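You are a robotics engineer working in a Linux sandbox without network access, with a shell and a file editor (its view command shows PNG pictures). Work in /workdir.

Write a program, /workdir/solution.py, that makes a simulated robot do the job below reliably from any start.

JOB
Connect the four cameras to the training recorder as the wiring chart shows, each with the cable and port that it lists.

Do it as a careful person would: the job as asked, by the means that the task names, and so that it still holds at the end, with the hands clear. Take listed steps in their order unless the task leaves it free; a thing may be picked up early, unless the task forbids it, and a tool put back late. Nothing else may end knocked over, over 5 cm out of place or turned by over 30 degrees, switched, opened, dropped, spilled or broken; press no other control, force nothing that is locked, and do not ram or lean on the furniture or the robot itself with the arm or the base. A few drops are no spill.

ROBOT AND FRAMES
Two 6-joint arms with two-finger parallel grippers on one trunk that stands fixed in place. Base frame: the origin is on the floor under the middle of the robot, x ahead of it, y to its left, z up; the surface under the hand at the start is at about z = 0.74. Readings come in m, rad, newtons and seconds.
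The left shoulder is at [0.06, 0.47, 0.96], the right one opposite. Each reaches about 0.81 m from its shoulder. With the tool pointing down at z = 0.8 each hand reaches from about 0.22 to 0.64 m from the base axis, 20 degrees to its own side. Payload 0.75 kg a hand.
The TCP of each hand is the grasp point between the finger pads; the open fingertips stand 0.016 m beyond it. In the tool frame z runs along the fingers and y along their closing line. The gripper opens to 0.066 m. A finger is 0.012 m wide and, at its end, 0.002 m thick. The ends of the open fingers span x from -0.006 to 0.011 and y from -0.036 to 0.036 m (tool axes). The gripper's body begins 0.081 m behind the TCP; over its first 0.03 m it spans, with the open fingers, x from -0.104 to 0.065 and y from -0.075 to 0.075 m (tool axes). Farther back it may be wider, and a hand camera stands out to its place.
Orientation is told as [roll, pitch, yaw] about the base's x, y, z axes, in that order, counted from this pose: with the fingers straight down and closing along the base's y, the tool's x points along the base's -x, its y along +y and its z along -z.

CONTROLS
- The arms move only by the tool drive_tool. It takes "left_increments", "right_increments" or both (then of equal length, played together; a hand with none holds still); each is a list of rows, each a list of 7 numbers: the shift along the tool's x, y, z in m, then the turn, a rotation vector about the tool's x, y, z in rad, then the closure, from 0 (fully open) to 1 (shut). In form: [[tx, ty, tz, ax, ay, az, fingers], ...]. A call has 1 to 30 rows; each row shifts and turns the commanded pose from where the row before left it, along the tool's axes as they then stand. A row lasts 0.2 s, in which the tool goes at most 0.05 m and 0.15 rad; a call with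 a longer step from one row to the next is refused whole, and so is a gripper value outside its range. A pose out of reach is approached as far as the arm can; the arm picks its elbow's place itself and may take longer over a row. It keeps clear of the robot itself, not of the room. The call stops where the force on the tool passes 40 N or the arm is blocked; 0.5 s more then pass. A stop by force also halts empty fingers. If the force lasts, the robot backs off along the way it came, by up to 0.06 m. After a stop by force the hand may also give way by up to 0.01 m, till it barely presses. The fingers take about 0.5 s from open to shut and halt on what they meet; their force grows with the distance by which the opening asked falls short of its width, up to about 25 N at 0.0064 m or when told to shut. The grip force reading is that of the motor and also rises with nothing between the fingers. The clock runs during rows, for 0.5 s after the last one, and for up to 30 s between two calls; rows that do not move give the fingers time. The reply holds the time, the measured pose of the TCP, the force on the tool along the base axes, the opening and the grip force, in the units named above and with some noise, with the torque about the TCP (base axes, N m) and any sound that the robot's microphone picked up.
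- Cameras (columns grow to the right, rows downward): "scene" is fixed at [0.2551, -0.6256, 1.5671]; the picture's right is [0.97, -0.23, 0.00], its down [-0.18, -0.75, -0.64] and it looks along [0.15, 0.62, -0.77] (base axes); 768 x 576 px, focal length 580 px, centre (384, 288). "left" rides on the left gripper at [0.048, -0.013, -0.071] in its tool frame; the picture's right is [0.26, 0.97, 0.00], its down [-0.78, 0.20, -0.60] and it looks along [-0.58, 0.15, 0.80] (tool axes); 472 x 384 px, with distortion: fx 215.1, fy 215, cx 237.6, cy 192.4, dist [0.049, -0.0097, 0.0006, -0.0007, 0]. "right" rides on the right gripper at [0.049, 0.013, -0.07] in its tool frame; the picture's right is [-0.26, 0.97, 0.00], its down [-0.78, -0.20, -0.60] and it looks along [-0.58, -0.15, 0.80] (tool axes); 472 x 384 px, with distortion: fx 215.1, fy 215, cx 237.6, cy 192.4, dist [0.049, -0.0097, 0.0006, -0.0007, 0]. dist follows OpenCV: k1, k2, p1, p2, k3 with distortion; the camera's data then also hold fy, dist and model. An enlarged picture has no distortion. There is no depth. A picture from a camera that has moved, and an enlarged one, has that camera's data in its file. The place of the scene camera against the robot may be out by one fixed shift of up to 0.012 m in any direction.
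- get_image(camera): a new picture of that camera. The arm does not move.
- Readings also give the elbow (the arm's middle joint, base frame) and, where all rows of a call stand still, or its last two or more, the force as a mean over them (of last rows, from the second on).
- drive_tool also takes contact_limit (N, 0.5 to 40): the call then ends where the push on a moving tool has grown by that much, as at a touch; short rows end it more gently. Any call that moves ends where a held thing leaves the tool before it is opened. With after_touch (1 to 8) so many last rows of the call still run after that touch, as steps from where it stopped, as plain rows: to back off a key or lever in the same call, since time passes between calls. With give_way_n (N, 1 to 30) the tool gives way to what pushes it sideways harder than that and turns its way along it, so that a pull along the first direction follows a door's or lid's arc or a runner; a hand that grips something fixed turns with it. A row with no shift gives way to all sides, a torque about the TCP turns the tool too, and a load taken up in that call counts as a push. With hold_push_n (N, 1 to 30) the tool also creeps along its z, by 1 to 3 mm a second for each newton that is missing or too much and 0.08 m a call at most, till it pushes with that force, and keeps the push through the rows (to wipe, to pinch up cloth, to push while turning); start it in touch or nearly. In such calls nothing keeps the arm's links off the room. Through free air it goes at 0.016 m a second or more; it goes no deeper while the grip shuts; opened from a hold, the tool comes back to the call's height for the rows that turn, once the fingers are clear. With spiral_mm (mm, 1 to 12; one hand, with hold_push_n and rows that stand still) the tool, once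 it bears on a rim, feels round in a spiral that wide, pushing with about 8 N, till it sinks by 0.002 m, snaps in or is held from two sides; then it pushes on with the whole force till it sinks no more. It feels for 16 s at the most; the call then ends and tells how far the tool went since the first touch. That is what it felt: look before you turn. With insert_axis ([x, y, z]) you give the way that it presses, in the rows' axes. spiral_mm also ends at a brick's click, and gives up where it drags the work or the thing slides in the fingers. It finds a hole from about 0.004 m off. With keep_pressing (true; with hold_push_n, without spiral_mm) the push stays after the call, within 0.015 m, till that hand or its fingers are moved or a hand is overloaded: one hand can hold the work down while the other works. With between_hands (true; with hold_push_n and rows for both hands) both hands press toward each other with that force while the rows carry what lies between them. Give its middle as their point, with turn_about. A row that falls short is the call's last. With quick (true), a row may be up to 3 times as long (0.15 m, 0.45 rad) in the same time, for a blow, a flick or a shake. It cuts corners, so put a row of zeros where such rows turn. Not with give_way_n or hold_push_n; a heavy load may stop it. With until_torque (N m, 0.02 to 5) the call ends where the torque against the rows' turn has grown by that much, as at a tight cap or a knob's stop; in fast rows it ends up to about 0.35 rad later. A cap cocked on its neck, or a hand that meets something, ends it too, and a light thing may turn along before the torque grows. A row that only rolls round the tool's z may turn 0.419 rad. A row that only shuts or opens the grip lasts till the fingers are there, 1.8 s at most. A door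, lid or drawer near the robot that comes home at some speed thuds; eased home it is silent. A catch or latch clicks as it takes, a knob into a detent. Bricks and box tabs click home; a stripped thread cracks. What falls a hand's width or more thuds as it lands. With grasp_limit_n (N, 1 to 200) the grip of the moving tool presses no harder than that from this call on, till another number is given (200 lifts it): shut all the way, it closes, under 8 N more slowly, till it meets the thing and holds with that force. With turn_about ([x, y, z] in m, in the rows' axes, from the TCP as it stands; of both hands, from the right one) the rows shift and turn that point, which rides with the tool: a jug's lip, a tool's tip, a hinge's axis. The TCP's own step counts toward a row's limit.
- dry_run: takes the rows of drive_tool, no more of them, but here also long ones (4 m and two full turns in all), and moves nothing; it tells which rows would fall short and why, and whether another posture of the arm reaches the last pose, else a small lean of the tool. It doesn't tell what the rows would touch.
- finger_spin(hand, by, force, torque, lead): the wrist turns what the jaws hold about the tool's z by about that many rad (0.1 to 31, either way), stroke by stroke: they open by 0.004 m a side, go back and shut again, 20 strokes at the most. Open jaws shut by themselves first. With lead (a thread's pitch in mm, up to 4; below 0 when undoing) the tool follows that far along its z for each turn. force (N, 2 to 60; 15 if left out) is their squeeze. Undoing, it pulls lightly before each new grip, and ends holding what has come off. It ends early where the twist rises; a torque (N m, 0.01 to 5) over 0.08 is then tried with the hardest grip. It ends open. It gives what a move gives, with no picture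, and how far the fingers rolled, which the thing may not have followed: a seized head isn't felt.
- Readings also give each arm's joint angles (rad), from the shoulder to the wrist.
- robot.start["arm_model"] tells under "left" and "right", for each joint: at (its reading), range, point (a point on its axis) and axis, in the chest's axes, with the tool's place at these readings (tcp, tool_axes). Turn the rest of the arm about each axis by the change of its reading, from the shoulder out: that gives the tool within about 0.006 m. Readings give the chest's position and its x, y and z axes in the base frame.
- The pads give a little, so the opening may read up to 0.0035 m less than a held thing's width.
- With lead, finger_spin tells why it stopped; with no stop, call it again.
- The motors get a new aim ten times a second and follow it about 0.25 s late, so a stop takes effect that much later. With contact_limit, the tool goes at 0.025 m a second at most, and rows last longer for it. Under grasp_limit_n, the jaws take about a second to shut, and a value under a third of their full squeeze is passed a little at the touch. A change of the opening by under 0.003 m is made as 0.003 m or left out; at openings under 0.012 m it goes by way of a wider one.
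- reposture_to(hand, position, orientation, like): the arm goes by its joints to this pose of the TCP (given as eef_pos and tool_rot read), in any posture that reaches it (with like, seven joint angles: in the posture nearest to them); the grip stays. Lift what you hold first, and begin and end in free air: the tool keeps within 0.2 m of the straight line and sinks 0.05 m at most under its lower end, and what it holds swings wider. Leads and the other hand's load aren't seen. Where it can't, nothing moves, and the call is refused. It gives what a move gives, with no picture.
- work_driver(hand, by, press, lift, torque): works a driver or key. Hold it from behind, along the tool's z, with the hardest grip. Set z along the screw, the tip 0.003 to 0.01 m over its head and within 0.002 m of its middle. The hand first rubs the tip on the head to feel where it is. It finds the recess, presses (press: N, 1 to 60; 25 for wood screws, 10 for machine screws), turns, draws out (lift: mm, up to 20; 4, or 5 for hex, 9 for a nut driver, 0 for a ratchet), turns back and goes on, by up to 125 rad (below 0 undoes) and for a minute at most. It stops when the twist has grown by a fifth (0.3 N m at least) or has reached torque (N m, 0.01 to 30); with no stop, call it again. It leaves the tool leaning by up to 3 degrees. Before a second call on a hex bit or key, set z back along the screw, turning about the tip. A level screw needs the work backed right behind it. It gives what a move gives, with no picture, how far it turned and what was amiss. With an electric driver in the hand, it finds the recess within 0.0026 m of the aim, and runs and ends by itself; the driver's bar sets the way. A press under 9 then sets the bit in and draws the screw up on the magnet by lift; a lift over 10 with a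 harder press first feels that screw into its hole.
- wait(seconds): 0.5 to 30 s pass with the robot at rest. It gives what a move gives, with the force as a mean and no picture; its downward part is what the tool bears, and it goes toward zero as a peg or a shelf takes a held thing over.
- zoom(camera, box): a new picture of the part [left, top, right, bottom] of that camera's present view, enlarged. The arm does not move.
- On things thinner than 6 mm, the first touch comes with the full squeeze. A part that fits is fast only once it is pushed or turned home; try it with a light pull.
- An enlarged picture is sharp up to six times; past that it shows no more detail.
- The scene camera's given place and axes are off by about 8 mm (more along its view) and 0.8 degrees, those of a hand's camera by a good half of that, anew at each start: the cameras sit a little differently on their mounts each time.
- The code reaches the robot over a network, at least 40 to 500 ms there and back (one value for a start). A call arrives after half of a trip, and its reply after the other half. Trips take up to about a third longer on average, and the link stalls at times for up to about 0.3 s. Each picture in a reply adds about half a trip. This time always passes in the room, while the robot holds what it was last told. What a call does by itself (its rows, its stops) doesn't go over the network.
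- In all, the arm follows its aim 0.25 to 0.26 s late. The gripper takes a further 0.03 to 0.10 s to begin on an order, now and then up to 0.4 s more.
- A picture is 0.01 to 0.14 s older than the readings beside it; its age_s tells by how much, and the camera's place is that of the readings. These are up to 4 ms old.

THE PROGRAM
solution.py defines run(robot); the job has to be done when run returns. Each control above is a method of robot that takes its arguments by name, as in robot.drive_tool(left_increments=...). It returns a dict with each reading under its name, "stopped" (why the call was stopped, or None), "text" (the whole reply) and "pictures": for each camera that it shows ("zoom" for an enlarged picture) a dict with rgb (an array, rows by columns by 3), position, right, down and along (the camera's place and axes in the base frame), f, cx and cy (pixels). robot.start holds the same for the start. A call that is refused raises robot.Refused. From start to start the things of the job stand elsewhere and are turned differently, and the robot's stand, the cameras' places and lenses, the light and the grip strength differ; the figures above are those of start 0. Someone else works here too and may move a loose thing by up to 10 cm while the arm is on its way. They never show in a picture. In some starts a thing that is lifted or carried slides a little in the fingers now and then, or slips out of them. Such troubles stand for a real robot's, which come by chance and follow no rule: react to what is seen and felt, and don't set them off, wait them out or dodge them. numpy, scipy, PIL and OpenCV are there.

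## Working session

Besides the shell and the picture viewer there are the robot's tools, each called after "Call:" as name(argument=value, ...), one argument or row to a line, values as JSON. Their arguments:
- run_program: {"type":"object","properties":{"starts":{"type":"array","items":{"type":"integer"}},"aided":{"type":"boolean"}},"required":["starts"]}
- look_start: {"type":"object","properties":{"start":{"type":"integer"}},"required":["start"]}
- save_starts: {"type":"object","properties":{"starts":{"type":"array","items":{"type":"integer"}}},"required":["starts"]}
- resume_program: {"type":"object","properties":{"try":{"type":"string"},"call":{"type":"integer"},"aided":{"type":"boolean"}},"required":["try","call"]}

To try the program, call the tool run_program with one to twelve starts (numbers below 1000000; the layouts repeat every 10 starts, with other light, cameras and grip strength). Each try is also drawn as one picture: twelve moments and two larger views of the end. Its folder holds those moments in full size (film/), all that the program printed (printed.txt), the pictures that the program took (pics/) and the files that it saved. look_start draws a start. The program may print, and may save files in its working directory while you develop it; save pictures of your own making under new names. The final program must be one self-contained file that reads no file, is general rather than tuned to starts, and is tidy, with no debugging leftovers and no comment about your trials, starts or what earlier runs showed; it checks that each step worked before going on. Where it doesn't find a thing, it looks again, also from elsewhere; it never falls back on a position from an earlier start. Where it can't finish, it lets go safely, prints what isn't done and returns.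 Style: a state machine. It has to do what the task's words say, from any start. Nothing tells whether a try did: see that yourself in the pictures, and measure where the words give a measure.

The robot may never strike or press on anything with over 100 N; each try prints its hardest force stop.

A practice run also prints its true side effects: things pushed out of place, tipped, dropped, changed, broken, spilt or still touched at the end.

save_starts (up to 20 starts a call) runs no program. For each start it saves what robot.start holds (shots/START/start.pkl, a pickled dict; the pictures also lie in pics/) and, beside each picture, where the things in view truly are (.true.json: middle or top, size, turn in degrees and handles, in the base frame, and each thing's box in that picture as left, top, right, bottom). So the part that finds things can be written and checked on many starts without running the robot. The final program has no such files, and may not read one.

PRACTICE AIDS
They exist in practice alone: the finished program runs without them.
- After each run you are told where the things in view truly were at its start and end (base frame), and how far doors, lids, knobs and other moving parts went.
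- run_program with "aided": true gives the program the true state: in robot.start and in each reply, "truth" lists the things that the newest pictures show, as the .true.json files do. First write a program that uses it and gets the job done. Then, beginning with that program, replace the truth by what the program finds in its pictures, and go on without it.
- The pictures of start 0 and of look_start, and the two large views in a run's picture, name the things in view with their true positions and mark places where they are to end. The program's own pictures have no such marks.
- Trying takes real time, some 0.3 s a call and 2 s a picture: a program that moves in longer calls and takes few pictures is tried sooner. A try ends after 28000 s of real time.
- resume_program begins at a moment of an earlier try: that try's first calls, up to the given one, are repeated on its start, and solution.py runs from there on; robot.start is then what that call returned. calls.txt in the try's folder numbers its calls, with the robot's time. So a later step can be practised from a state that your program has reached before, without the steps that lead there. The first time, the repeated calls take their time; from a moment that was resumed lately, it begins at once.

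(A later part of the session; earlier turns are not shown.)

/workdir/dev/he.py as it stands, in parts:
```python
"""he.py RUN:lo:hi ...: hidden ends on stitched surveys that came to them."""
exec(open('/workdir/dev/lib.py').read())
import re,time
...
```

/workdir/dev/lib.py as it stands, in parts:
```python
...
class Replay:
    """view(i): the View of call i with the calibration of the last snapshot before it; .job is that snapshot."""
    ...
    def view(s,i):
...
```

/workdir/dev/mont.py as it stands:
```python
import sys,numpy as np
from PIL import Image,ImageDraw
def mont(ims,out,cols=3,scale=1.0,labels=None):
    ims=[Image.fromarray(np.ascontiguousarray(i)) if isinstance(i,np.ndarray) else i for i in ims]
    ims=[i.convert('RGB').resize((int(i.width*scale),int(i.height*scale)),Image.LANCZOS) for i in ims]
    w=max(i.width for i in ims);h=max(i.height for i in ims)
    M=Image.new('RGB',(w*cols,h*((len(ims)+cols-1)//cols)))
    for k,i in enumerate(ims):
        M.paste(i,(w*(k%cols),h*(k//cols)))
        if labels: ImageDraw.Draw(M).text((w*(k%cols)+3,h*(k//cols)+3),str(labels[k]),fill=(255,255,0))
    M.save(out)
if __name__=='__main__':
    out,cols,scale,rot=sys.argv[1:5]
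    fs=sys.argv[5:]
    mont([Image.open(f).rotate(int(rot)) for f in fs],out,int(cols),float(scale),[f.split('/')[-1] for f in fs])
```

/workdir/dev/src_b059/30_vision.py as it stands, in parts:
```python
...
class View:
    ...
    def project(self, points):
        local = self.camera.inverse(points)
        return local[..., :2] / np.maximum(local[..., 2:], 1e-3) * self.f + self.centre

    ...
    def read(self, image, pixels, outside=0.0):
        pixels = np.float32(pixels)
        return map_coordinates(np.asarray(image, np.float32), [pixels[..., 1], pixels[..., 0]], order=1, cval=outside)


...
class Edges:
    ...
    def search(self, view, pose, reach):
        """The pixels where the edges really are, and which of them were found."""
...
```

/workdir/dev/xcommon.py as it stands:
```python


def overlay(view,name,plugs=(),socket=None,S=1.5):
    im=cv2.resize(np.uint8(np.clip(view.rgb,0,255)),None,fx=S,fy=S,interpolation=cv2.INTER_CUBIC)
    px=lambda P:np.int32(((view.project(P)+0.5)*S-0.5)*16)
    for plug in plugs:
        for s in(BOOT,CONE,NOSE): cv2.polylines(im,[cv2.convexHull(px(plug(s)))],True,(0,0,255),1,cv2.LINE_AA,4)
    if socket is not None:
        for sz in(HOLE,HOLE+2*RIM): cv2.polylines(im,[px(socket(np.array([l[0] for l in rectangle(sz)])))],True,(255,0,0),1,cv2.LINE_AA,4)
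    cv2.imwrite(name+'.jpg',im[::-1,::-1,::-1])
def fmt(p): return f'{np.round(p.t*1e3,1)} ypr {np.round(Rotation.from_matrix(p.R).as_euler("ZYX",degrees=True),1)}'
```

View /tmp/m.png

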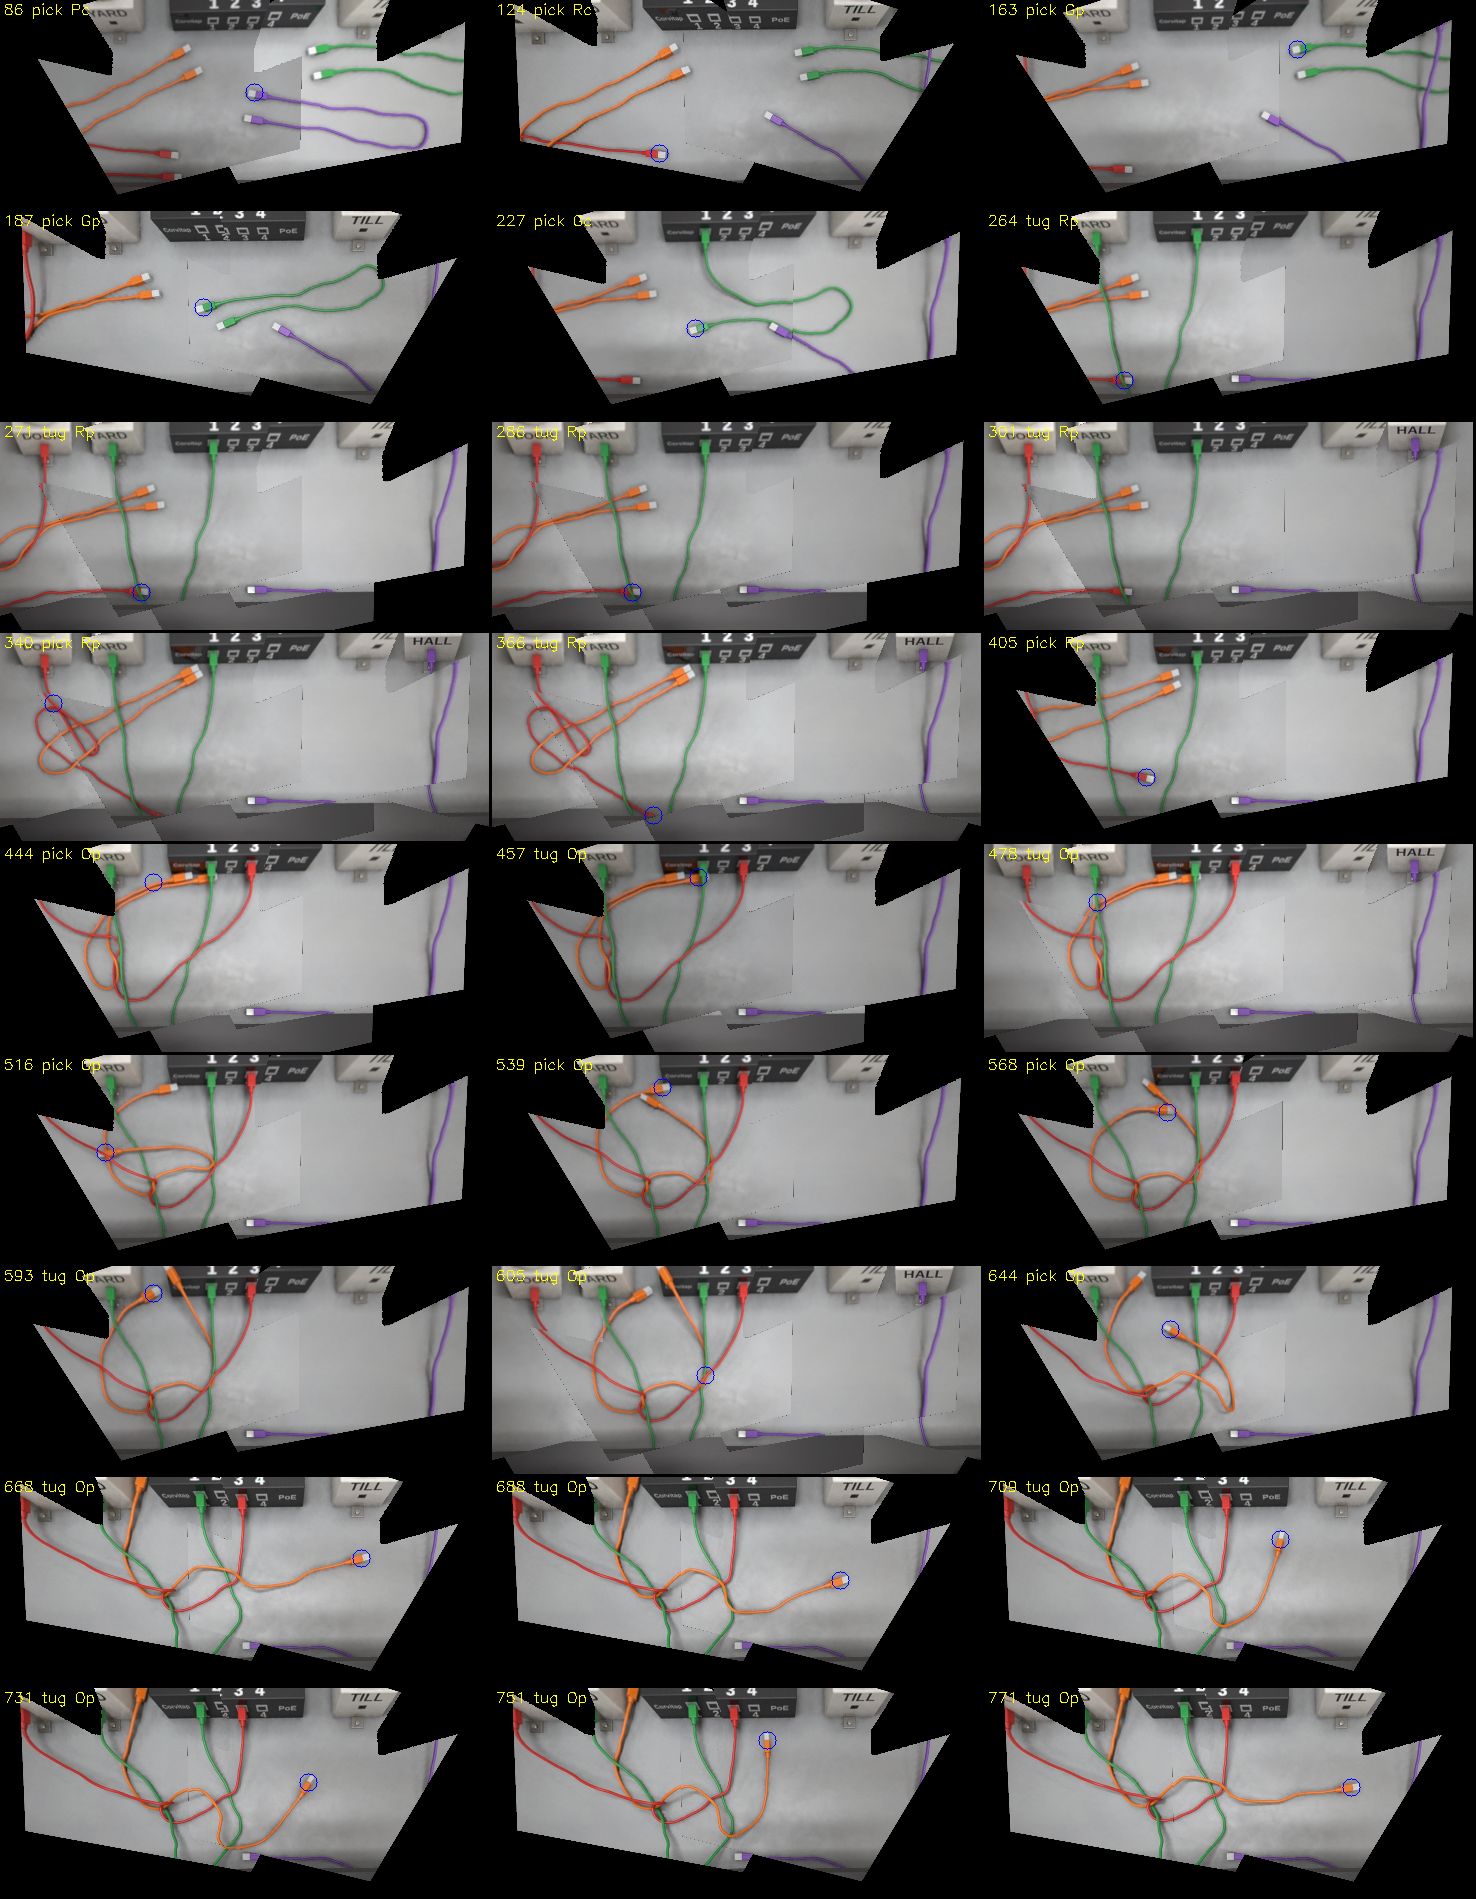

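```bash
cd /workdir && cat dev/lib.py; awk -F'[][]' '$2>=644 && $2<=715' runs/060_start219/dbg.txt | grep -v '^\[[0-9]*\] *drive\|zoom' | cut -c1-230 | head -60
```

```text
import pickle,glob,sys,os,json
import numpy as np,cv2
np.set_printoptions(precision=1,suppress=True,linewidth=220)
src=''.join(open(f).read() for f in sorted(glob.glob('/workdir/src/*.py')))
exec(compile(src,'src','exec'),globals())
exec(open('/workdir/dev/xcommon.py').read(),globals())
sys.path.insert(0,'/workdir/dev')
from mont import mont
def load(run):
    d=glob.glob(f'/workdir/runs/{run}*')[0]
    return pickle.load(open(d+"/log.pkl","rb"))[:2]
def pic(reply,cam='zoom'):
    p=dict(reply['pictures'][cam])
    if isinstance(p['rgb'],bytes): p['rgb']=cv2.imdecode(np.frombuffer(p['rgb'],np.uint8),1)
    return p
def views(run):
    """(index, side, View with fingers/tool) for each zoom of a run; calibrations are redone."""
    start,log=load(run); rd=dict(start)
    class Rb:
        def zoom(s,camera,box): return {'pictures':{'zoom':pic(s.e[3])}}
    rb=Rb(); rb.start=start; H={s:Hand(rb,s,rd) for s in('left','right')}; done=set(); out=[]
    for i,e in enumerate(log):
        if e[1]: continue
        if e[0]=='zoom' and e[2]['camera']!='scene':
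            rb.e=e; h=H[e[2]['camera']]
            if h.side not in done:
                if h.calibrate(): done.add(h.side)
            out.append((i+1,h.side,(lambda h=h,e=e,r=dict(rd),o=h.offset,w=h.white:_look(rb,h,e,r,o,w))))
        elif e[0]!='dry_run': rd.update(e[3])
    return out,H
def _look(rb,h,e,r,o,w):
    rb.e=e; h.readings=r; h.offset,h.white=o,w
    return h.look(np.array([.4,0,.75]),2)
dbg=say=shot=checkpoint=lambda *a,**k:None
import io as _io
class _U(pickle.Unpickler):
    def persistent_load(s,n): return globals()[n]
def snap(run,idx=None):
    d=glob.glob(f'/workdir/runs/{run}*')[0]
    start,log,snaps=pickle.load(open(d+'/log.pkl','rb'))
    k=sorted(snaps)[0] if idx is None else idx
    return _U(_io.BytesIO(snaps[k][1])).load()
class Replay:
    """view(i): the View of call i with the calibration of the last snapshot before it; .job is that snapshot."""
    def __init__(s,run):
        s.dir=glob.glob(f'/workdir/runs/{run}*')[0]
        s.start,s.log,s.snaps=pickle.load(open(s.dir+'/log.pkl','rb'))
        s.lines=[(int(l[1:l.index(']')]),l[l.index(']')+1:].strip()) for l in open(s.dir+'/dbg.txt') if l.startswith('[')]
        s.base=s.lines[0][0] if s.lines[0][1].startswith('-- survey') or s.lines[0][1].startswith('-- inspect') else 0
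    def zoom(s,camera,box): return {'pictures':{'zoom':pic(s.e[3])}}
    def view(s,i):
        k=max(k for k in s.snaps if k<=i); s.job=_U(_io.BytesIO(s.snaps[k][1])).load()
        for h in s.job.hands:
            if isinstance(h.offset,np.ndarray): h.offset=Pose(h.offset)
        rd=s.job.hand.readings
        for e in s.log[k-s.base:i-s.base]:
            if e[0]!='zoom': rd.update(e[3])
        s.e=s.log[i-1-s.base]; s.hand=[h for h in s.job.hands if h.side==s.e[2]['camera']][0]; s.hand.robot=s
        return s.hand.look(np.array([.4,0,.75]),2)
    def cable(s,i):
        import re
        t=[t for n,t in s.lines if n<=i and re.match(r'## (pick|tug)|grasp',t)][-1]
        return [c for c in s.job.cables if c.name in t][0]
def unfmt(t):
    import re
    a,b=[np.array(x.split(),float) for x in re.findall(r'\[([^\]]*)\]',t)[-2:]]
    return Pose(a/1e3,Rotation.from_euler('ZYX',b,degrees=True).as_matrix())
[644] -- survey t 1161 cpu 90
[646] survey left 0 0.11 [('orange', 0, 0.408, 0.112, 60), ('orange', 0, 0.507, 0.17, -44)]
[648] survey left 0 -0.11 [('purple', 0, 0.208, -0.016, 92)]
[648] -- approach t 1169 cpu 92
[649] ## pick the orange cable's recorder port right (25, 0, -9) direct25 [0.408 0.112] 60 8.5
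[651] hover [0]
[652] high 112 0.98 [409.4 113.7 746.5] ypr [59.2 10.7 86.5]
[652] -- choose t 1178 cpu 93
[652] -- tug t 1178 cpu 93
[652] ## tug the orange cable's recorder port right 5 (8, 0, 0) [0.409 0.114] [373.9  54.9 745.5] ypr [60.  0.  0.] 17.9
[659] tug width 0.002 32.7 [-0.9 -0.2 -2.1 -0.   3.7 -1.4]
[662] -- lay_down t 1194 cpu 93
[662] ## lay down  [ 430.  -200.   745.5] ypr [-30.   0.   0.] mend 0
[664] -- let_go t 1201 cpu 94
[664] ## let go
[668] -- survey t 1208 cpu 94
[670] survey right 0 -0.11 [('orange', 0, 0.374, -0.225, -76)]
[672] survey right 0 0.11 [('orange', 0.8, 0.532, 0.196, -20), ('orange', 10.9, 0.494, 0.195, -156)]
[672] -- tug t 1214 cpu 95
[672] ## tug the orange cable's recorder port right 1 (8, 0, 0) [ 0.374 -0.225] [ 366.2 -194.7  745.5] ypr [-76.   0.   0.] 17.8
[679] tug width 0.0034 33.0 [-0.3 -0.  -1.3  3.6  1.  -0.5]
[682] -- lay_down t 1233 cpu 95
[682] ## lay down  [ 330.  -200.   745.5] ypr [-75.   0.   0.] mend 0
[684] -- let_go t 1238 cpu 96
[684] ## let go
[688] -- survey t 1244 cpu 96
[690] survey right 0 -0.11 [('orange', 0, 0.331, -0.201, -72)]
[692] survey right 0 0.11 [('orange', 0.8, 0.531, 0.195, -20), ('orange', 25.3, 0.495, 0.195, -156)]
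[692] -- tug t 1251 cpu 97
[692] ## tug the orange cable's recorder port right 1 (8, 0, 0) [ 0.331 -0.201] [ 321.3 -170.9  745.5] ypr [-72.   0.   0.] 19.9
[700] tug width 0.0034 33.2 [-0.9 -2.1 -1.6  4.2 -5.2 -8.3]
[703] -- lay_down t 1271 cpu 97
[703] ## lay down  [ 410.  -100.   745.5] ypr [-15.   0.   0.] mend 0
[705] -- let_go t 1277 cpu 98
[705] ## let go
[709] -- survey t 1284 cpu 98
[711] survey right 0 -0.11 [('orange', 0, 0.41, -0.1, -12)]
[713] survey right 0 0.11 [('orange', 0.9, 0.531, 0.195, -20)]
[713] -- tug t 1289 cpu 99
[713] ## tug the orange cable's recorder port right 1 (8, 0, 0) [ 0.41 -0.1 ] [379.3 -93.2 745.5] ypr [-20.   0.   0.] 20.4
```

```bash
cd /workdir && cat > dev/starts.py <<'E'
exec(open('/workdir/dev/lib.py').read())
import re
def topview(view,S):
    xs=np.arange(0.62,0.13,-1/S); ys=np.arange(0.66,-0.66,-1/S)
    P=np.stack([np.repeat(xs[:,None],len(ys),1),np.repeat(ys[None],len(xs),0),np.full((len(xs),len(ys)),0.745)],-1).reshape(-1,3)
    px=view.project(P).reshape(len(xs),len(ys),2).astype(np.float32)
    im=cv2.remap(np.uint8(np.clip(view.rgb,0,255)),px[...,0],px[...,1],cv2.INTER_CUBIC)
    f=cv2.remap(np.uint8(~view.fingers),px[...,0],px[...,1],cv2.INTER_NEAREST)
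    return im,f>0
out=[]
for run in sys.argv[2:]:
    R=Replay(run); n=[n for n,t in R.lines if t.startswith('## order')][0]
    z=[i+1 for i,e in enumerate(R.log) if e[0]=='zoom']
    idx=[i for i in z if i>n][:2]+[i for i in z if i<=n][-2:]
    acc=None
    for i in idx:
        im,f=topview(R.view(i),int(sys.argv[1])); acc=im*0 if acc is None else acc; acc[f]=im[f]
    acc=np.ascontiguousarray(acc); cv2.putText(acc,run,(3,20),0,.7,(255,255,0),2); out.append(acc)
cv2.imwrite('/tmp/m.png',np.vstack(out)[...,::-1])
E
python3 dev/starts.py 1100 060_start209 060_start203 060_start201
```

```text
Traceback (most recent call last):
  File "/workdir/dev/starts.py", line 17, in <module>
    im,f=topview(R.view(i),int(sys.argv[1])); acc=im*0 if acc is None else acc; acc[f]=im[f]
                 ~~~~~~^^^
  File "<string>", line 52, in view
ValueError: max() iterable argument is empty
```

View /tmp/m.png

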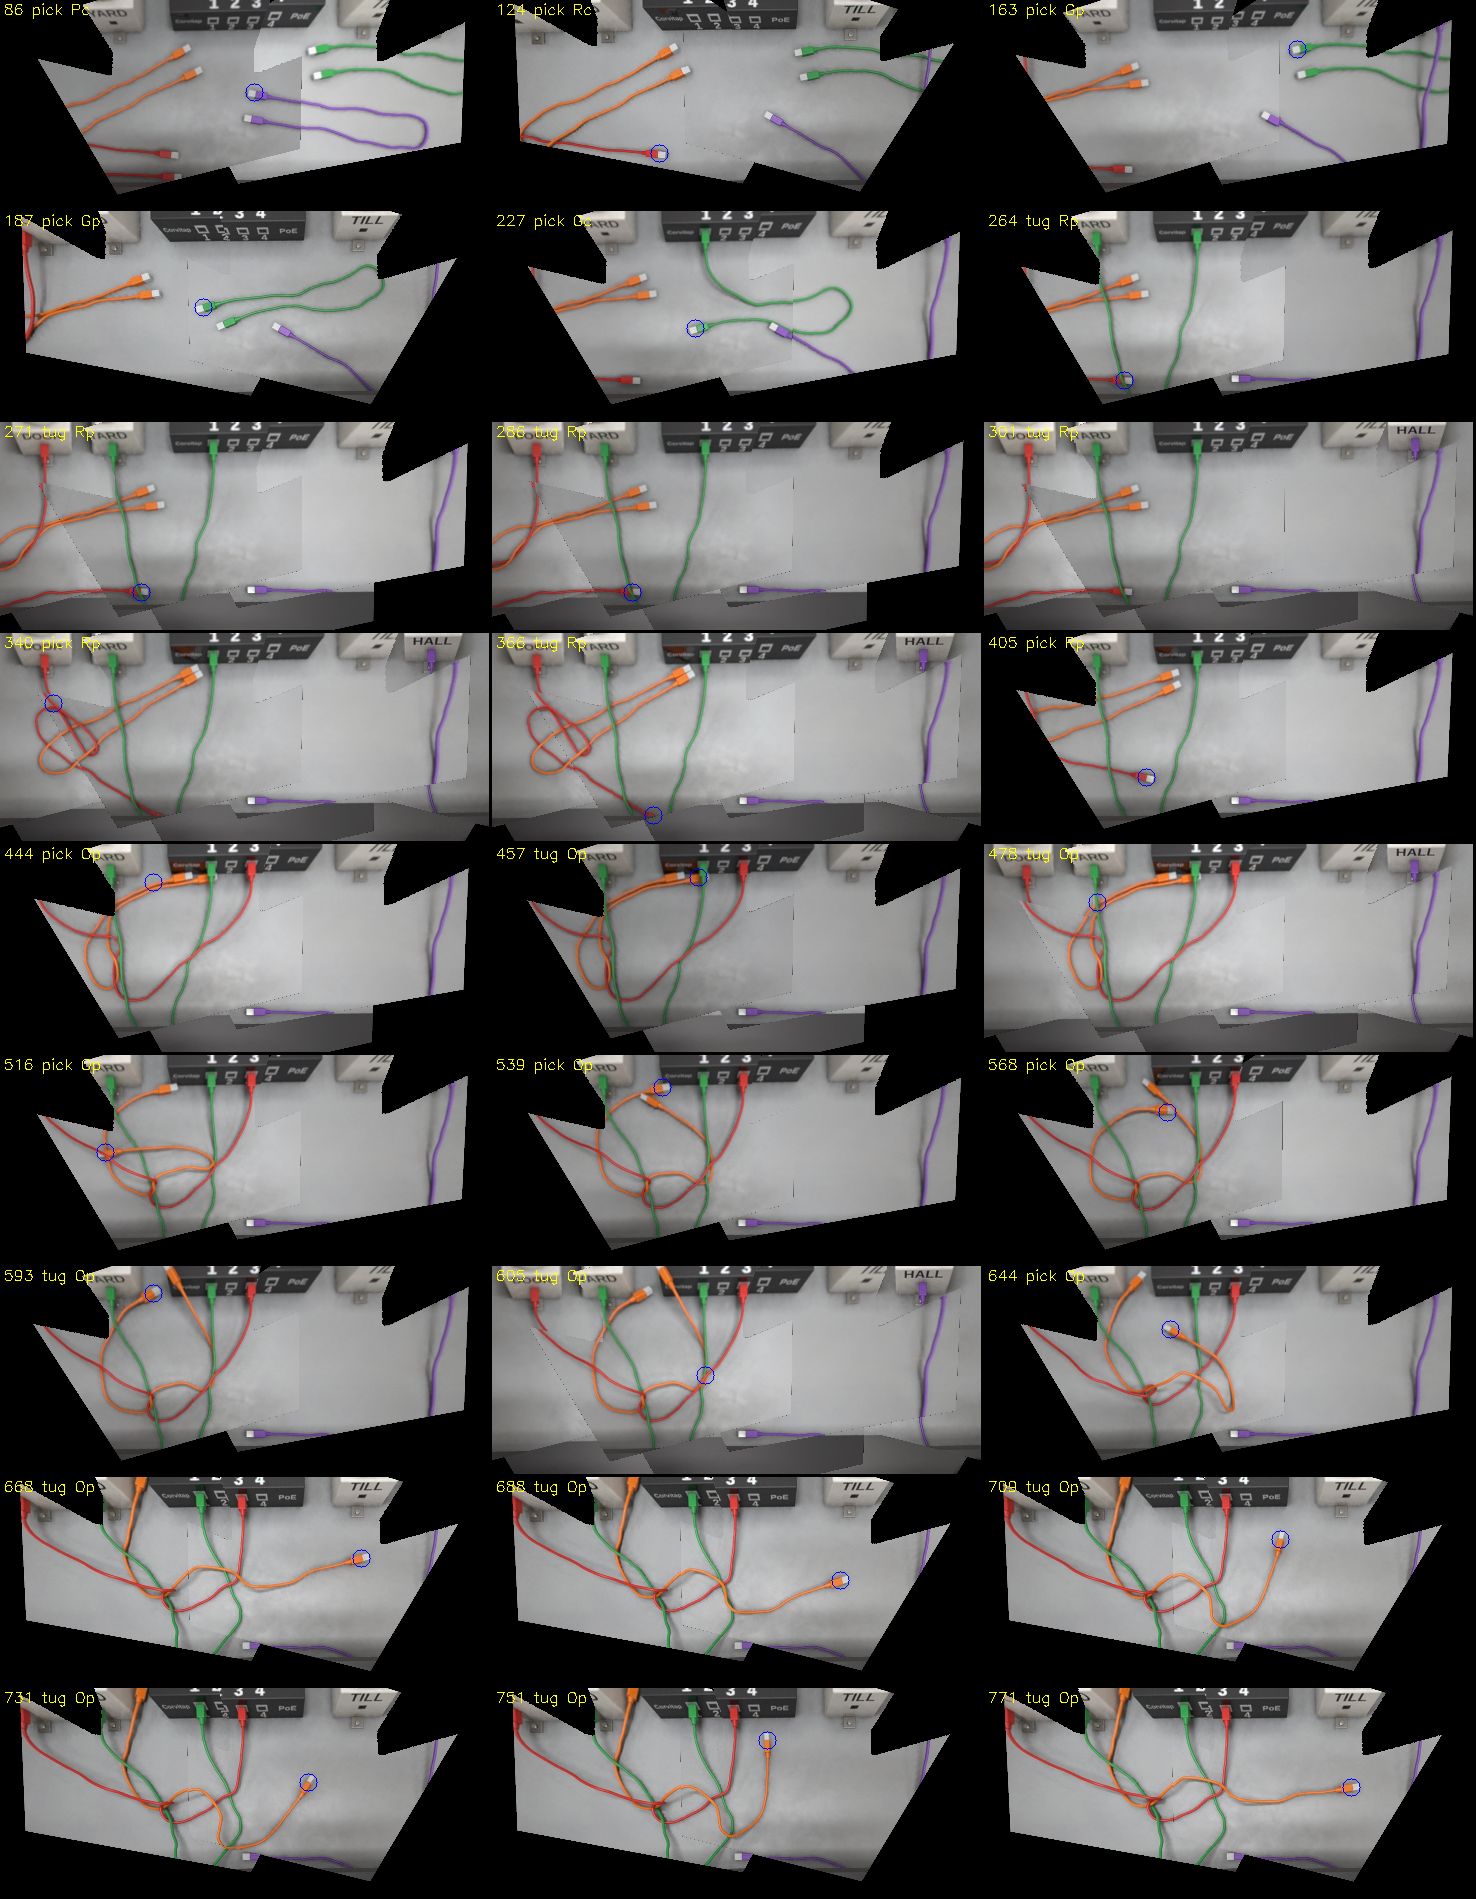

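```bash
cd /workdir && python3 - <<'E'
s=open('dev/lib.py').read()
s=s.replace("k=max(k for k in s.snaps if k<=i); s.job","k=max((k for k in s.snaps if k<=i),default=min(s.snaps)); s.job")
s=s.replace("for e in s.log[k-s.base:i-s.base]:","for e in s.log[(k if k<=i else 0)-s.base:i-s.base]:")
open('dev/lib.py','w').write(s)
E
python3 dev/starts.py 1100 060_start209 060_start203 060_start201 && echo ok
```

```text
ok
```

View /tmp/m.png

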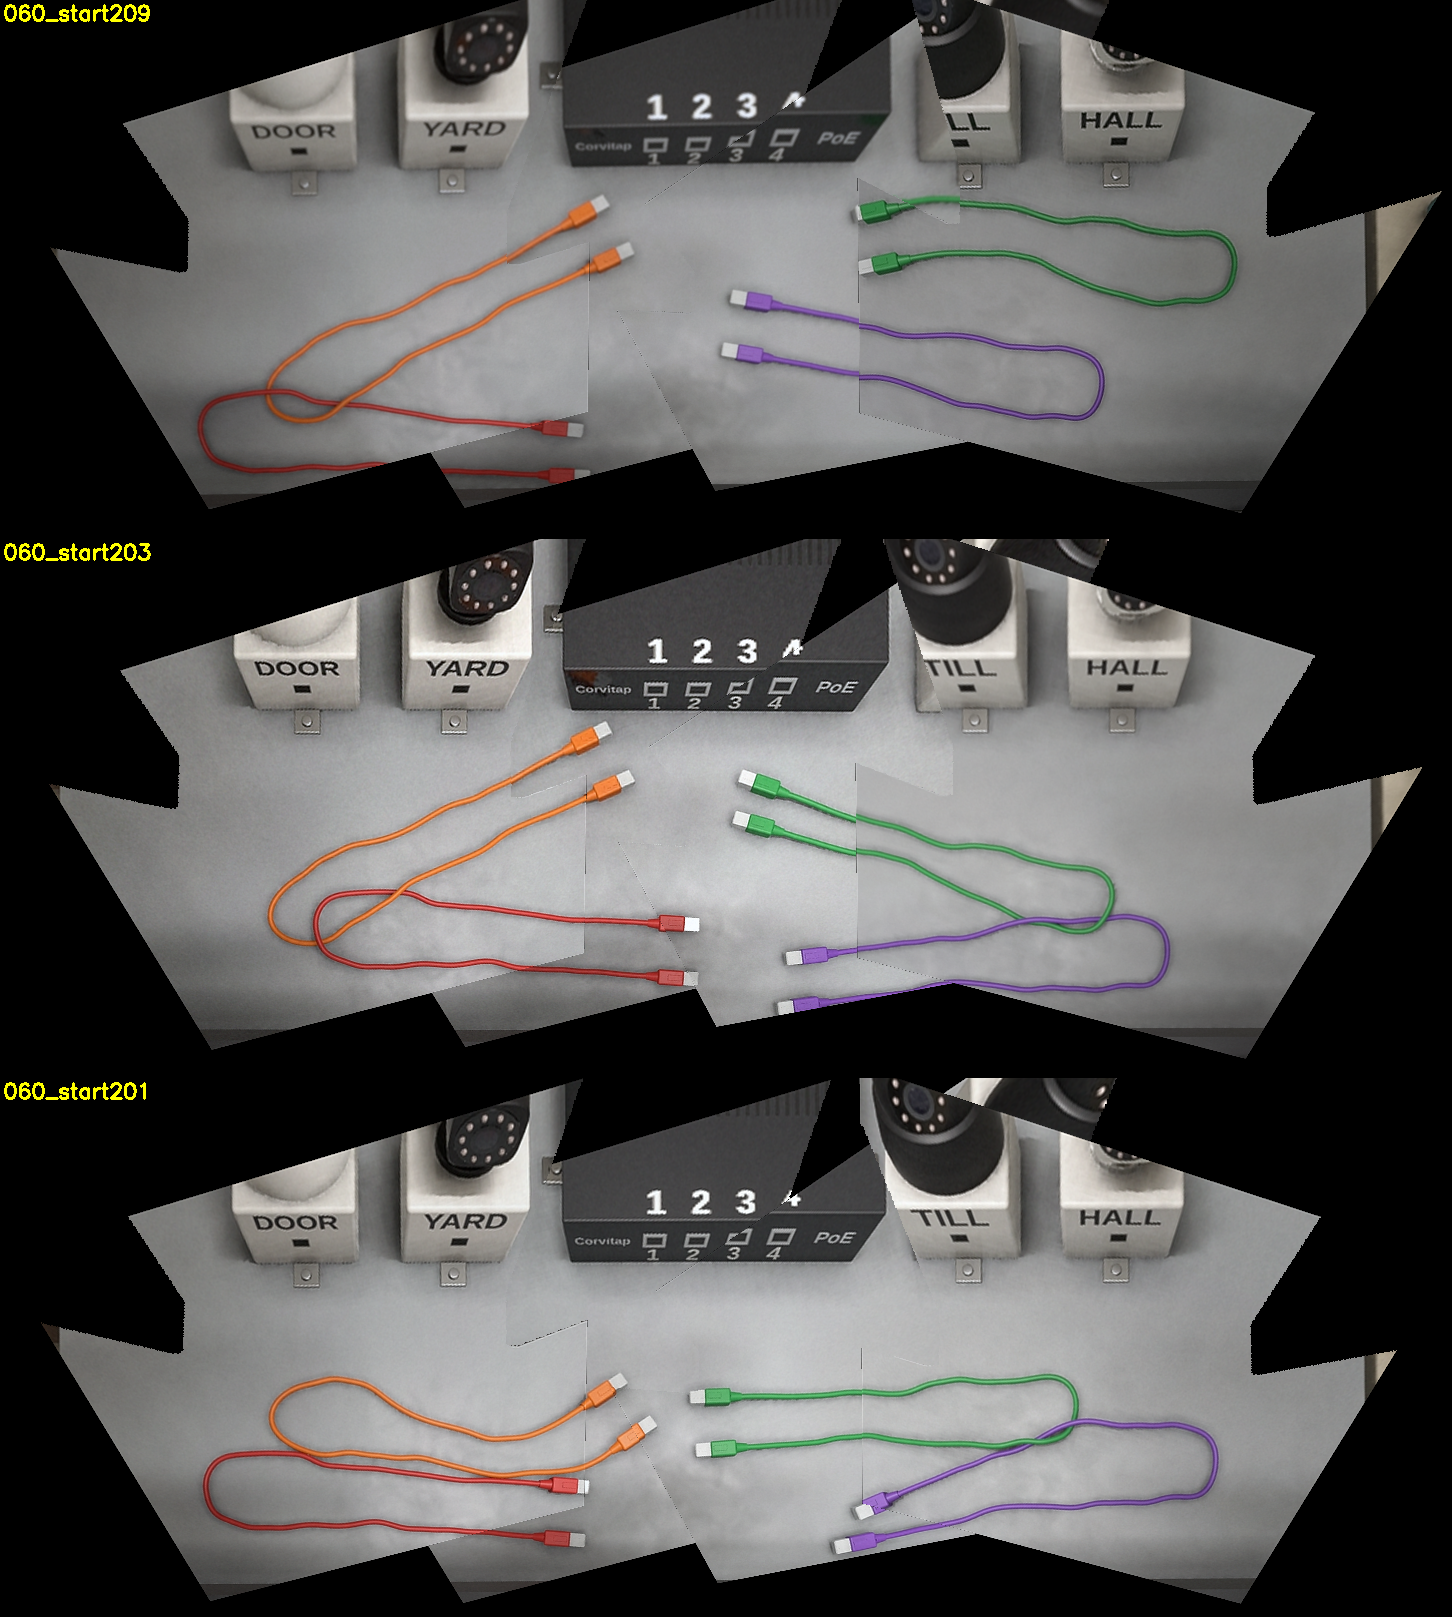

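```bash
cd /workdir && python3 dev/story.py 059_start189 0 330 3 520; cp /tmp/m.png /tmp/a.png; python3 dev/story.py 059_start199 0 330 3 520; cp /tmp/m.png /tmp/b.png; python3 dev/story.py 059_start183 0 300 3 520; python3 -c "
import cv2,numpy as np
cv2.imwrite('/tmp/m.png',np.vstack([cv2.imread('/tmp/a.png'),cv2.imread('/tmp/b.png'),cv2.imread('/tmp/m.png')]))"; python3 dev/brief.py 059_start189 0 330;python3 dev/brief.py 059_start199 0 330; python3 dev/brief.py 059_start183 0 300
```

```text
== 059_start189
 order [('purple',.28,None),('orange',.356,.23714307299920856),('red',.237,None),('green',.39,None)]
95 Pc R (21,0,0) d21 [.35 -.017] 80 g l e HOME
136 Oc L (25,0,0) r [.391 .104] -64 g l >(33.-14.-9.)
159 Oc R (25,0,0) d25 [.327 -.137] -96 g l e HOME
198 Gc R (25,-15,0) r [.38 -.133] 104 g l >(31.10.9.)
222 Gc L (25,0,0) d25 [.304 .101] 104 g l e HOME
276 tug Rc L 3 (25,0,0) [.185 .14 ] 177.6 w.0035 >(35.30.105.)
297 Rc L (21,0,0) d21 [.368 .074] -84 g l e HOME
== 059_start199
 order [('purple',.275,None),('orange',.367,.2361168855179547),('red',.236,None),('green',.387,None)]
73 Pc R (21,0,0) d21 [.348 -.017] 80 g l e HOME
112 Oc L (25,0,0) r [.388 .103] -64 g l >(31.-16.-75.)
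136 Oc R (25,0,0) d25 [.304 -.162] -92 g l e HOME
176 Gc R (25,-15,0) r [.377 -.133] 104 g l >(37..3.)
200 Gc L (25,-15,-9) d25 [.331 .026] 80 g l e HOME
258 tug Rc L 3 (25,0,0) [.185 .135] 168. w.0036 >(35.28.105.)
279 Rc L (21,0,0) d21 [.262 .204] 152 g l >(27.30.12.)
302 Rc L (25,0,9) r [.363 .226] 8 g l >(39.36.6.)
324 tug Rc L 1 (8,0,0) [.354 .246] 16.
== 059_start183
 order [('purple',.252,None),('orange',.372,.2771639687779271),('red',.277,None),('green',.333,None)]
67 Pc R (21,0,9) d21 [.243 -.068] 96 g l e HOME
108 Oc L (25,0,0) r [.402 .103] -64 g l >(27.-6.-9.)
131 Oc R (21,0,0) d21 [.269 -.051] -92 g l RG >(271.5-91.3-92.) g l e HOME
184 Rc L (21,0,0) d21 [.263 .034] -92 g l e HOME
222 Gc R (25,0,0) r [.36 -.045] 68 g l >(39.12.75.)
247 Gc L (21,-15,-9) d21 [.386 .019] 76 g l e HOME
287 Op R (25,0,0) d25 [.459 .016] 20 g l
```

View /tmp/m.png

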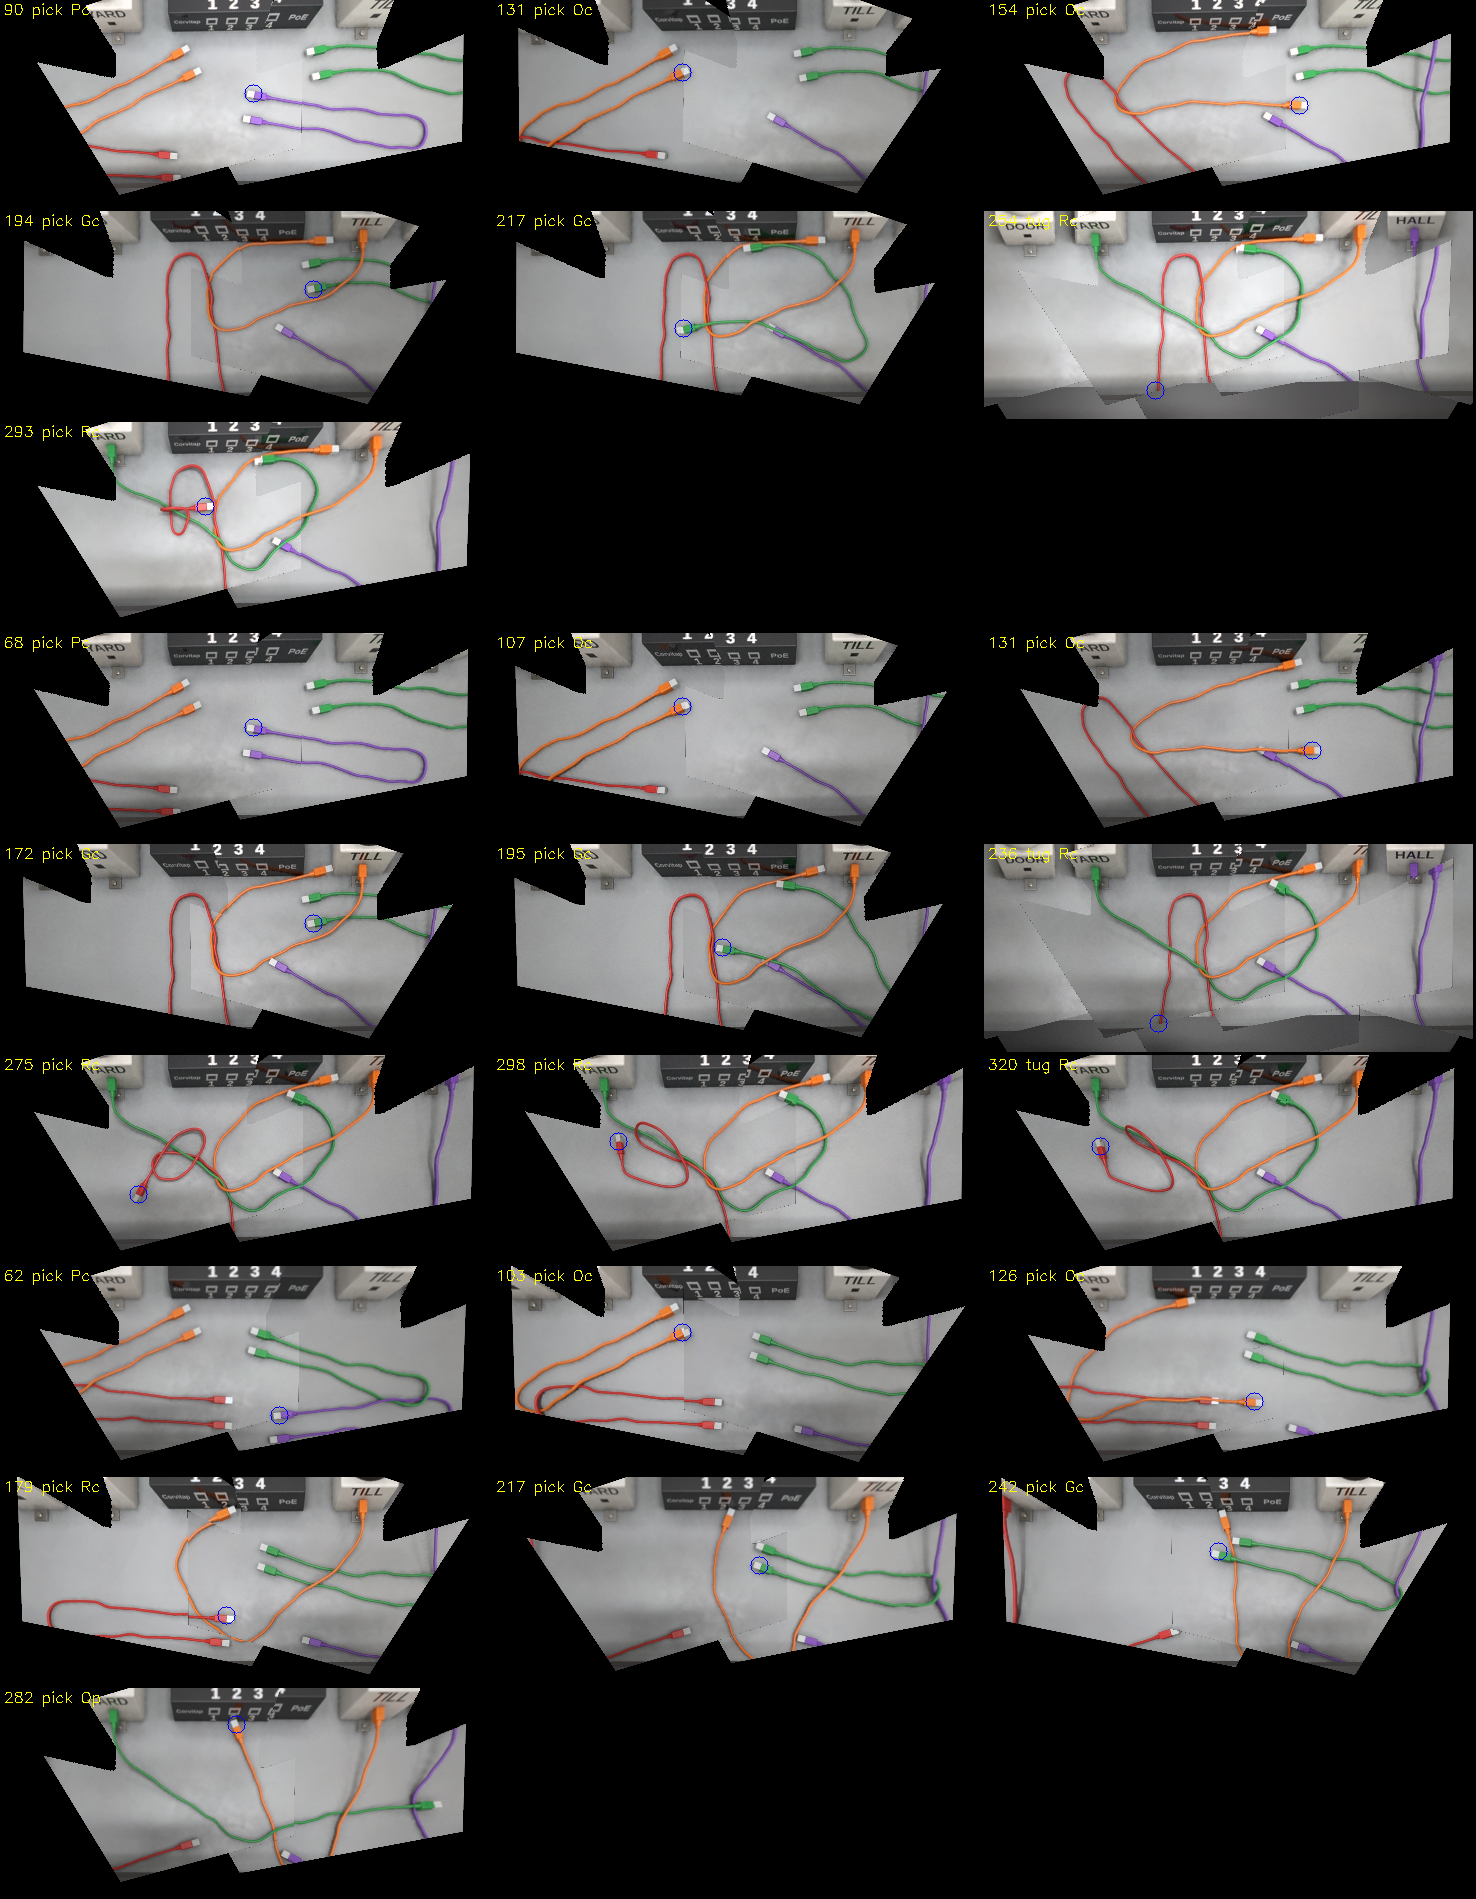

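```bash
cd /workdir && python3 dev/starts.py 1000 060_start204 060_start200 060_start202; for r in 055 059 060; do python3 dev/brief.py $r; done | python3 -c "
import sys,re
run=''
for l in sys.stdin:
    if l.startswith('=='): run=l.split()[1]; continue
    m=re.search(r'\[\s*(-?[\d.]+)\s+(-?[\d.]+)\s*\]',l)
    if m and float(m[1])<0.225: print(run[:3],run[9:],l.strip()[:95])
" | awk '{k=$1" "$2; c[k]++; if(c[k]<=7) print}' | head -90
```

```text
055 161 177 Pc R (25,0,9) d25 [.217 .072] 136 g l e HOME
055 161 397 Rp L (40,-42,-9) d40 [.221 .199] -76 g l e HOME
055 161 491 tug Pp L 1 (25,0,0) [.198 -.052] -16. w.004 >(27.-8.-12.)
055 161 530 tug Pp L 9 (8,0,0) [.191 -.067] -144. w.004 >(35.-14.-75.)
055 162 549 Pp R (40,30,17) d40 [.216 -.176] 80 g l e not home [1.8 .8 2.3] e HOME INSPECT
055 163 534 tug Pp L 1 (25,0,0) [.202 -.078] -132. w.0029 >(31.-10.-105.)
055 163 557 Pp R (40,0,-17) d40 [.214 -.191] -108 g l e !stop !stop !stop !stop !stop HOME !stop !stop 
055 164 166 Pc R (25,15,9) d25 [.223 .109] 108 g l e HOME
055 164 518 tug Pp R 5 (8,0,0) [.201 -.331] -168. w.0036 >(27.-14.-105.) !stop
055 164 625 tug Pp R 1 (8,0,12) [.205 -.009] 132. w.0032 >(35.2.45.)
055 167 458 Op R (32,0,0) d32 [.199 .014] 176 g l e HOME
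055 169 306 tug Rc L 1 (25,0,0) [.198 .224] 16. w.0036 >(31.32.12.)
055 169 779 tug Rp L 9 (8,0,0) [.202 .032] -132. w.003 >(31..-12.)
055 169 802 Rp R (21,15,-44) d21 [.186 -.003] -164
055 169 806 Rp L (40,-15,17) d40 [.189 .002] -163 g l e not home [12.7 2.2 -1.5]
055 173 440 tug Pp R 1 (8,25,36) [.209 -.023] 76. !short
055 179 259 tug Rc L 1 (25,0,0) [.202 .137] 18. w.0032 >(27.8.-12.)
055 179 299 tug Rc L 7 (8,0,0) [.199 .093] -164. w.0038 >(39.-4.-105.)
055 179 321 Rc L (40,-15,0) d21 [.209 -.094] -128 g l RG >(271.4-92.-112.4) g l e HOME
055 179 813 Pp R (40,54,0) d40 [.199 -.042] 96 g !short
055 179 919 tug Rp L 3 (8,0,-12) [.207 -.021] -124. w.0042 >(33.-8.-9.)
059 181 298 tug Pc L 9 (8,0,0) [.185 -.05 ] 173.3 w.0034 !stop >(29.12.9.)
059 181 337 tug Pc R 3 (25,0,0) [.185 -.11 ] 158.5 w.0038 >(29.-8.12.)
059 181 359 Pc L (40,0,17) r [.17 -.008] 176 g l >(29.14.9.)
059 181 402 tug Pc L 7 (8,0,0) [.175 .115] 179.4 w.0041 >(35.-14.-105.)
059 181 440 tug Pc L 9 (8,0,0) [.18 .085] 153.4 w.0028 >(37.10.75.)
059 181 463 Pc R (25,-15,-9) d25 [.216 -.013] -132 g g l RG >(264.3-5.8-163.5) g
059 181 1306 Pp L (40,15,0) d40 [.192 .161] 140 g l e HOME
059 183 467 tug Pp R 1 (-30,-25,12) [.223 -.092] 6. !short
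059 183 474 tug Pp R 1 (-30,-25,12) [.221 -.087] 64. !short
059 183 482 Pp L (-20,-15,9) d25 [.222 -.086] 60
059 183 486 tug Pp R 1 (-30,-25,12) [.224 -.09 ] 48. !short
059 183 514 Pp L (-20,-15,9) d25 [.221 -.087] 60
059 183 518 tug Pp R 1 (-30,-25,12) [.224 -.09 ] 52. !short
059 183 542 Pp L (-20,-15,9) d25 [.222 -.086] 60
059 184 696 Op L (21,15,44) d21 [.221 .07 ] 104 g l RG >(28.867.591.3) !stop l >(37.16.6.)
059 184 747 tug Op L 7 (8,0,0) [.22 .115] -139.3 w.0102
059 184 1038 tug Op R 1 (25,0,0) [.185 -.13 ] -166. w.0032 >(27.-34.-105.)
059 189 276 tug Rc L 3 (25,0,0) [.185 .14 ] 177.6 w.0035 >(35.30.105.)
059 189 603 tug Rp R 5 (8,0,-12) [.185 .02 ] -153.8 w.0042 >(33.-10.-105.) !stop
059 193 412 tug Pp R 3 (8,0,36) [.21 -.021] 8. !short
059 193 421 tug Pp R 1 (8,0,36) [.21 -.017] 8. !short
059 193 446 tug Pp R 15 (25,0,12) [.205 -.015] 153.4 w.0034 >(37.10.75.)
059 193 469 Pp L (32,15,0) d32 [.195 .053] 136
059 193 472 Pp L (-5,-15,53) d25 [.195 .05 ] 137 g l
059 193 509 tug Pp R 3 (8,0,12) [.194 .049] 132. w.0035 >(41.10.45.)
059 199 258 tug Rc L 3 (25,0,0) [.185 .135] 168. w.0036 >(35.28.105.)
059 199 793 tug Rc R 1 (25,0,-12) [.18 -.04] -151.9 w.0034 >(29.-22.-105.)
060 200 275 Oc R (32,-15,0) d32 [.207 -.135] -128 g l e HOME
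060 200 388 tug Pp R 9 (8,0,0) [.165 -.43 ] 18. w.0033 >(39.-36.45.)
060 200 410 Pp R (40,42,9) d40 [.188 -.037] 104 g !short
060 200 424 Pp R (40,42,9) d40 [.188 -.037] 104 g !short
060 200 454 tug Pp R 3 (25,0,0) [.165 -.385] 174.5 w.0039 >(27.-36.-105.)
060 200 495 tug Pp R 9 (8,0,12) [.185 -.03 ] 118.2 w.0042 >(27.-6.105.)
060 201 555 tug Oc L 18 (8,0,0) [.202 -.074] -124. w.0044 >(27.-6.-9.)
060 201 576 Oc R (25,-42,-17) d25 [.224 -.077] -64 g l
060 201 600 tug Oc L 15 (8,0,-12) [.204 -.091] -128. w.0044 >(27.-14.-9.)
060 201 661 Rp L (32,-30,-17) d32 [.222 .197] -72 g l RG >(265.6197.-89.6) g l e HOME INSPECT
060 203 147 Pp R (40,30,17) d40 [.217 -.131] 76 g l e HOME
060 203 641 Oc R (21,0,44) d21 [.2 -.159] 108
060 203 675 Oc R (21,0,44) d21 [.201 -.159] 128
060 203 678 tug Oc R 26 (8,0,0) [.207 -.161] -144. !route
060 204 521 Pp L (21,0,44) d21 [.2 .109] 152 g l e HOME INSPECT
060 206 447 Pp L (40,42,0) d40 [.181 .082] 116 g !short
060 206 462 Pp L (40,42,0) d40 [.181 .082] 116 g !short
060 206 478 tug Pp R 9 (8,0,12) [.181 .081] 124. w.0042 >(29.12.9.)
060 209 305 tug Rp L 3 (8,0,-36) [.196 .174] -92. !short
060 209 312 tug Rp L 3 (8,0,-36) [.195 .173] -92. !short
060 209 410 tug Rp L 9 (8,0,-12) [.19 .25] -143.3 w.0042 >(27.30.-12.)
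060 209 433 Rp L (40,-54,0) d40 [.2 .211] -108
060 209 436 Rp L (40,-15,-17) d40 [.204 .212] -108 g !short
060 209 448 Rp L (40,-42,0) d40 [.2 .211] -108 g !short
060 209 460 tug Rp L 3 (25,-25,-12) [.2 .211] -116. w.0038 >(31.16.-9.)
060 211 522 Rp L (25,-30,-17) d25 [.221 .163] -72 g l !stop give up >(35.-6.-6.)
060 219 268 tug Rp L 1 (8,0,-36) [.205 .2 ] -92. !short
060 219 283 tug Rp L 3 (8,0,-36) [.203 .197] -92. !short
060 219 298 tug Rp L 5 (8,0,-36) [.203 .2 ] -88. !short
060 219 323 tug Rp L 1 (25,0,12) [.19 .54] 132.3 w.0031 >(43.30..)
060 219 388 tug Rp L 12 (8,0,-12) [.18 .16] -117.9 w.0039 >(27.16.-105.)
```

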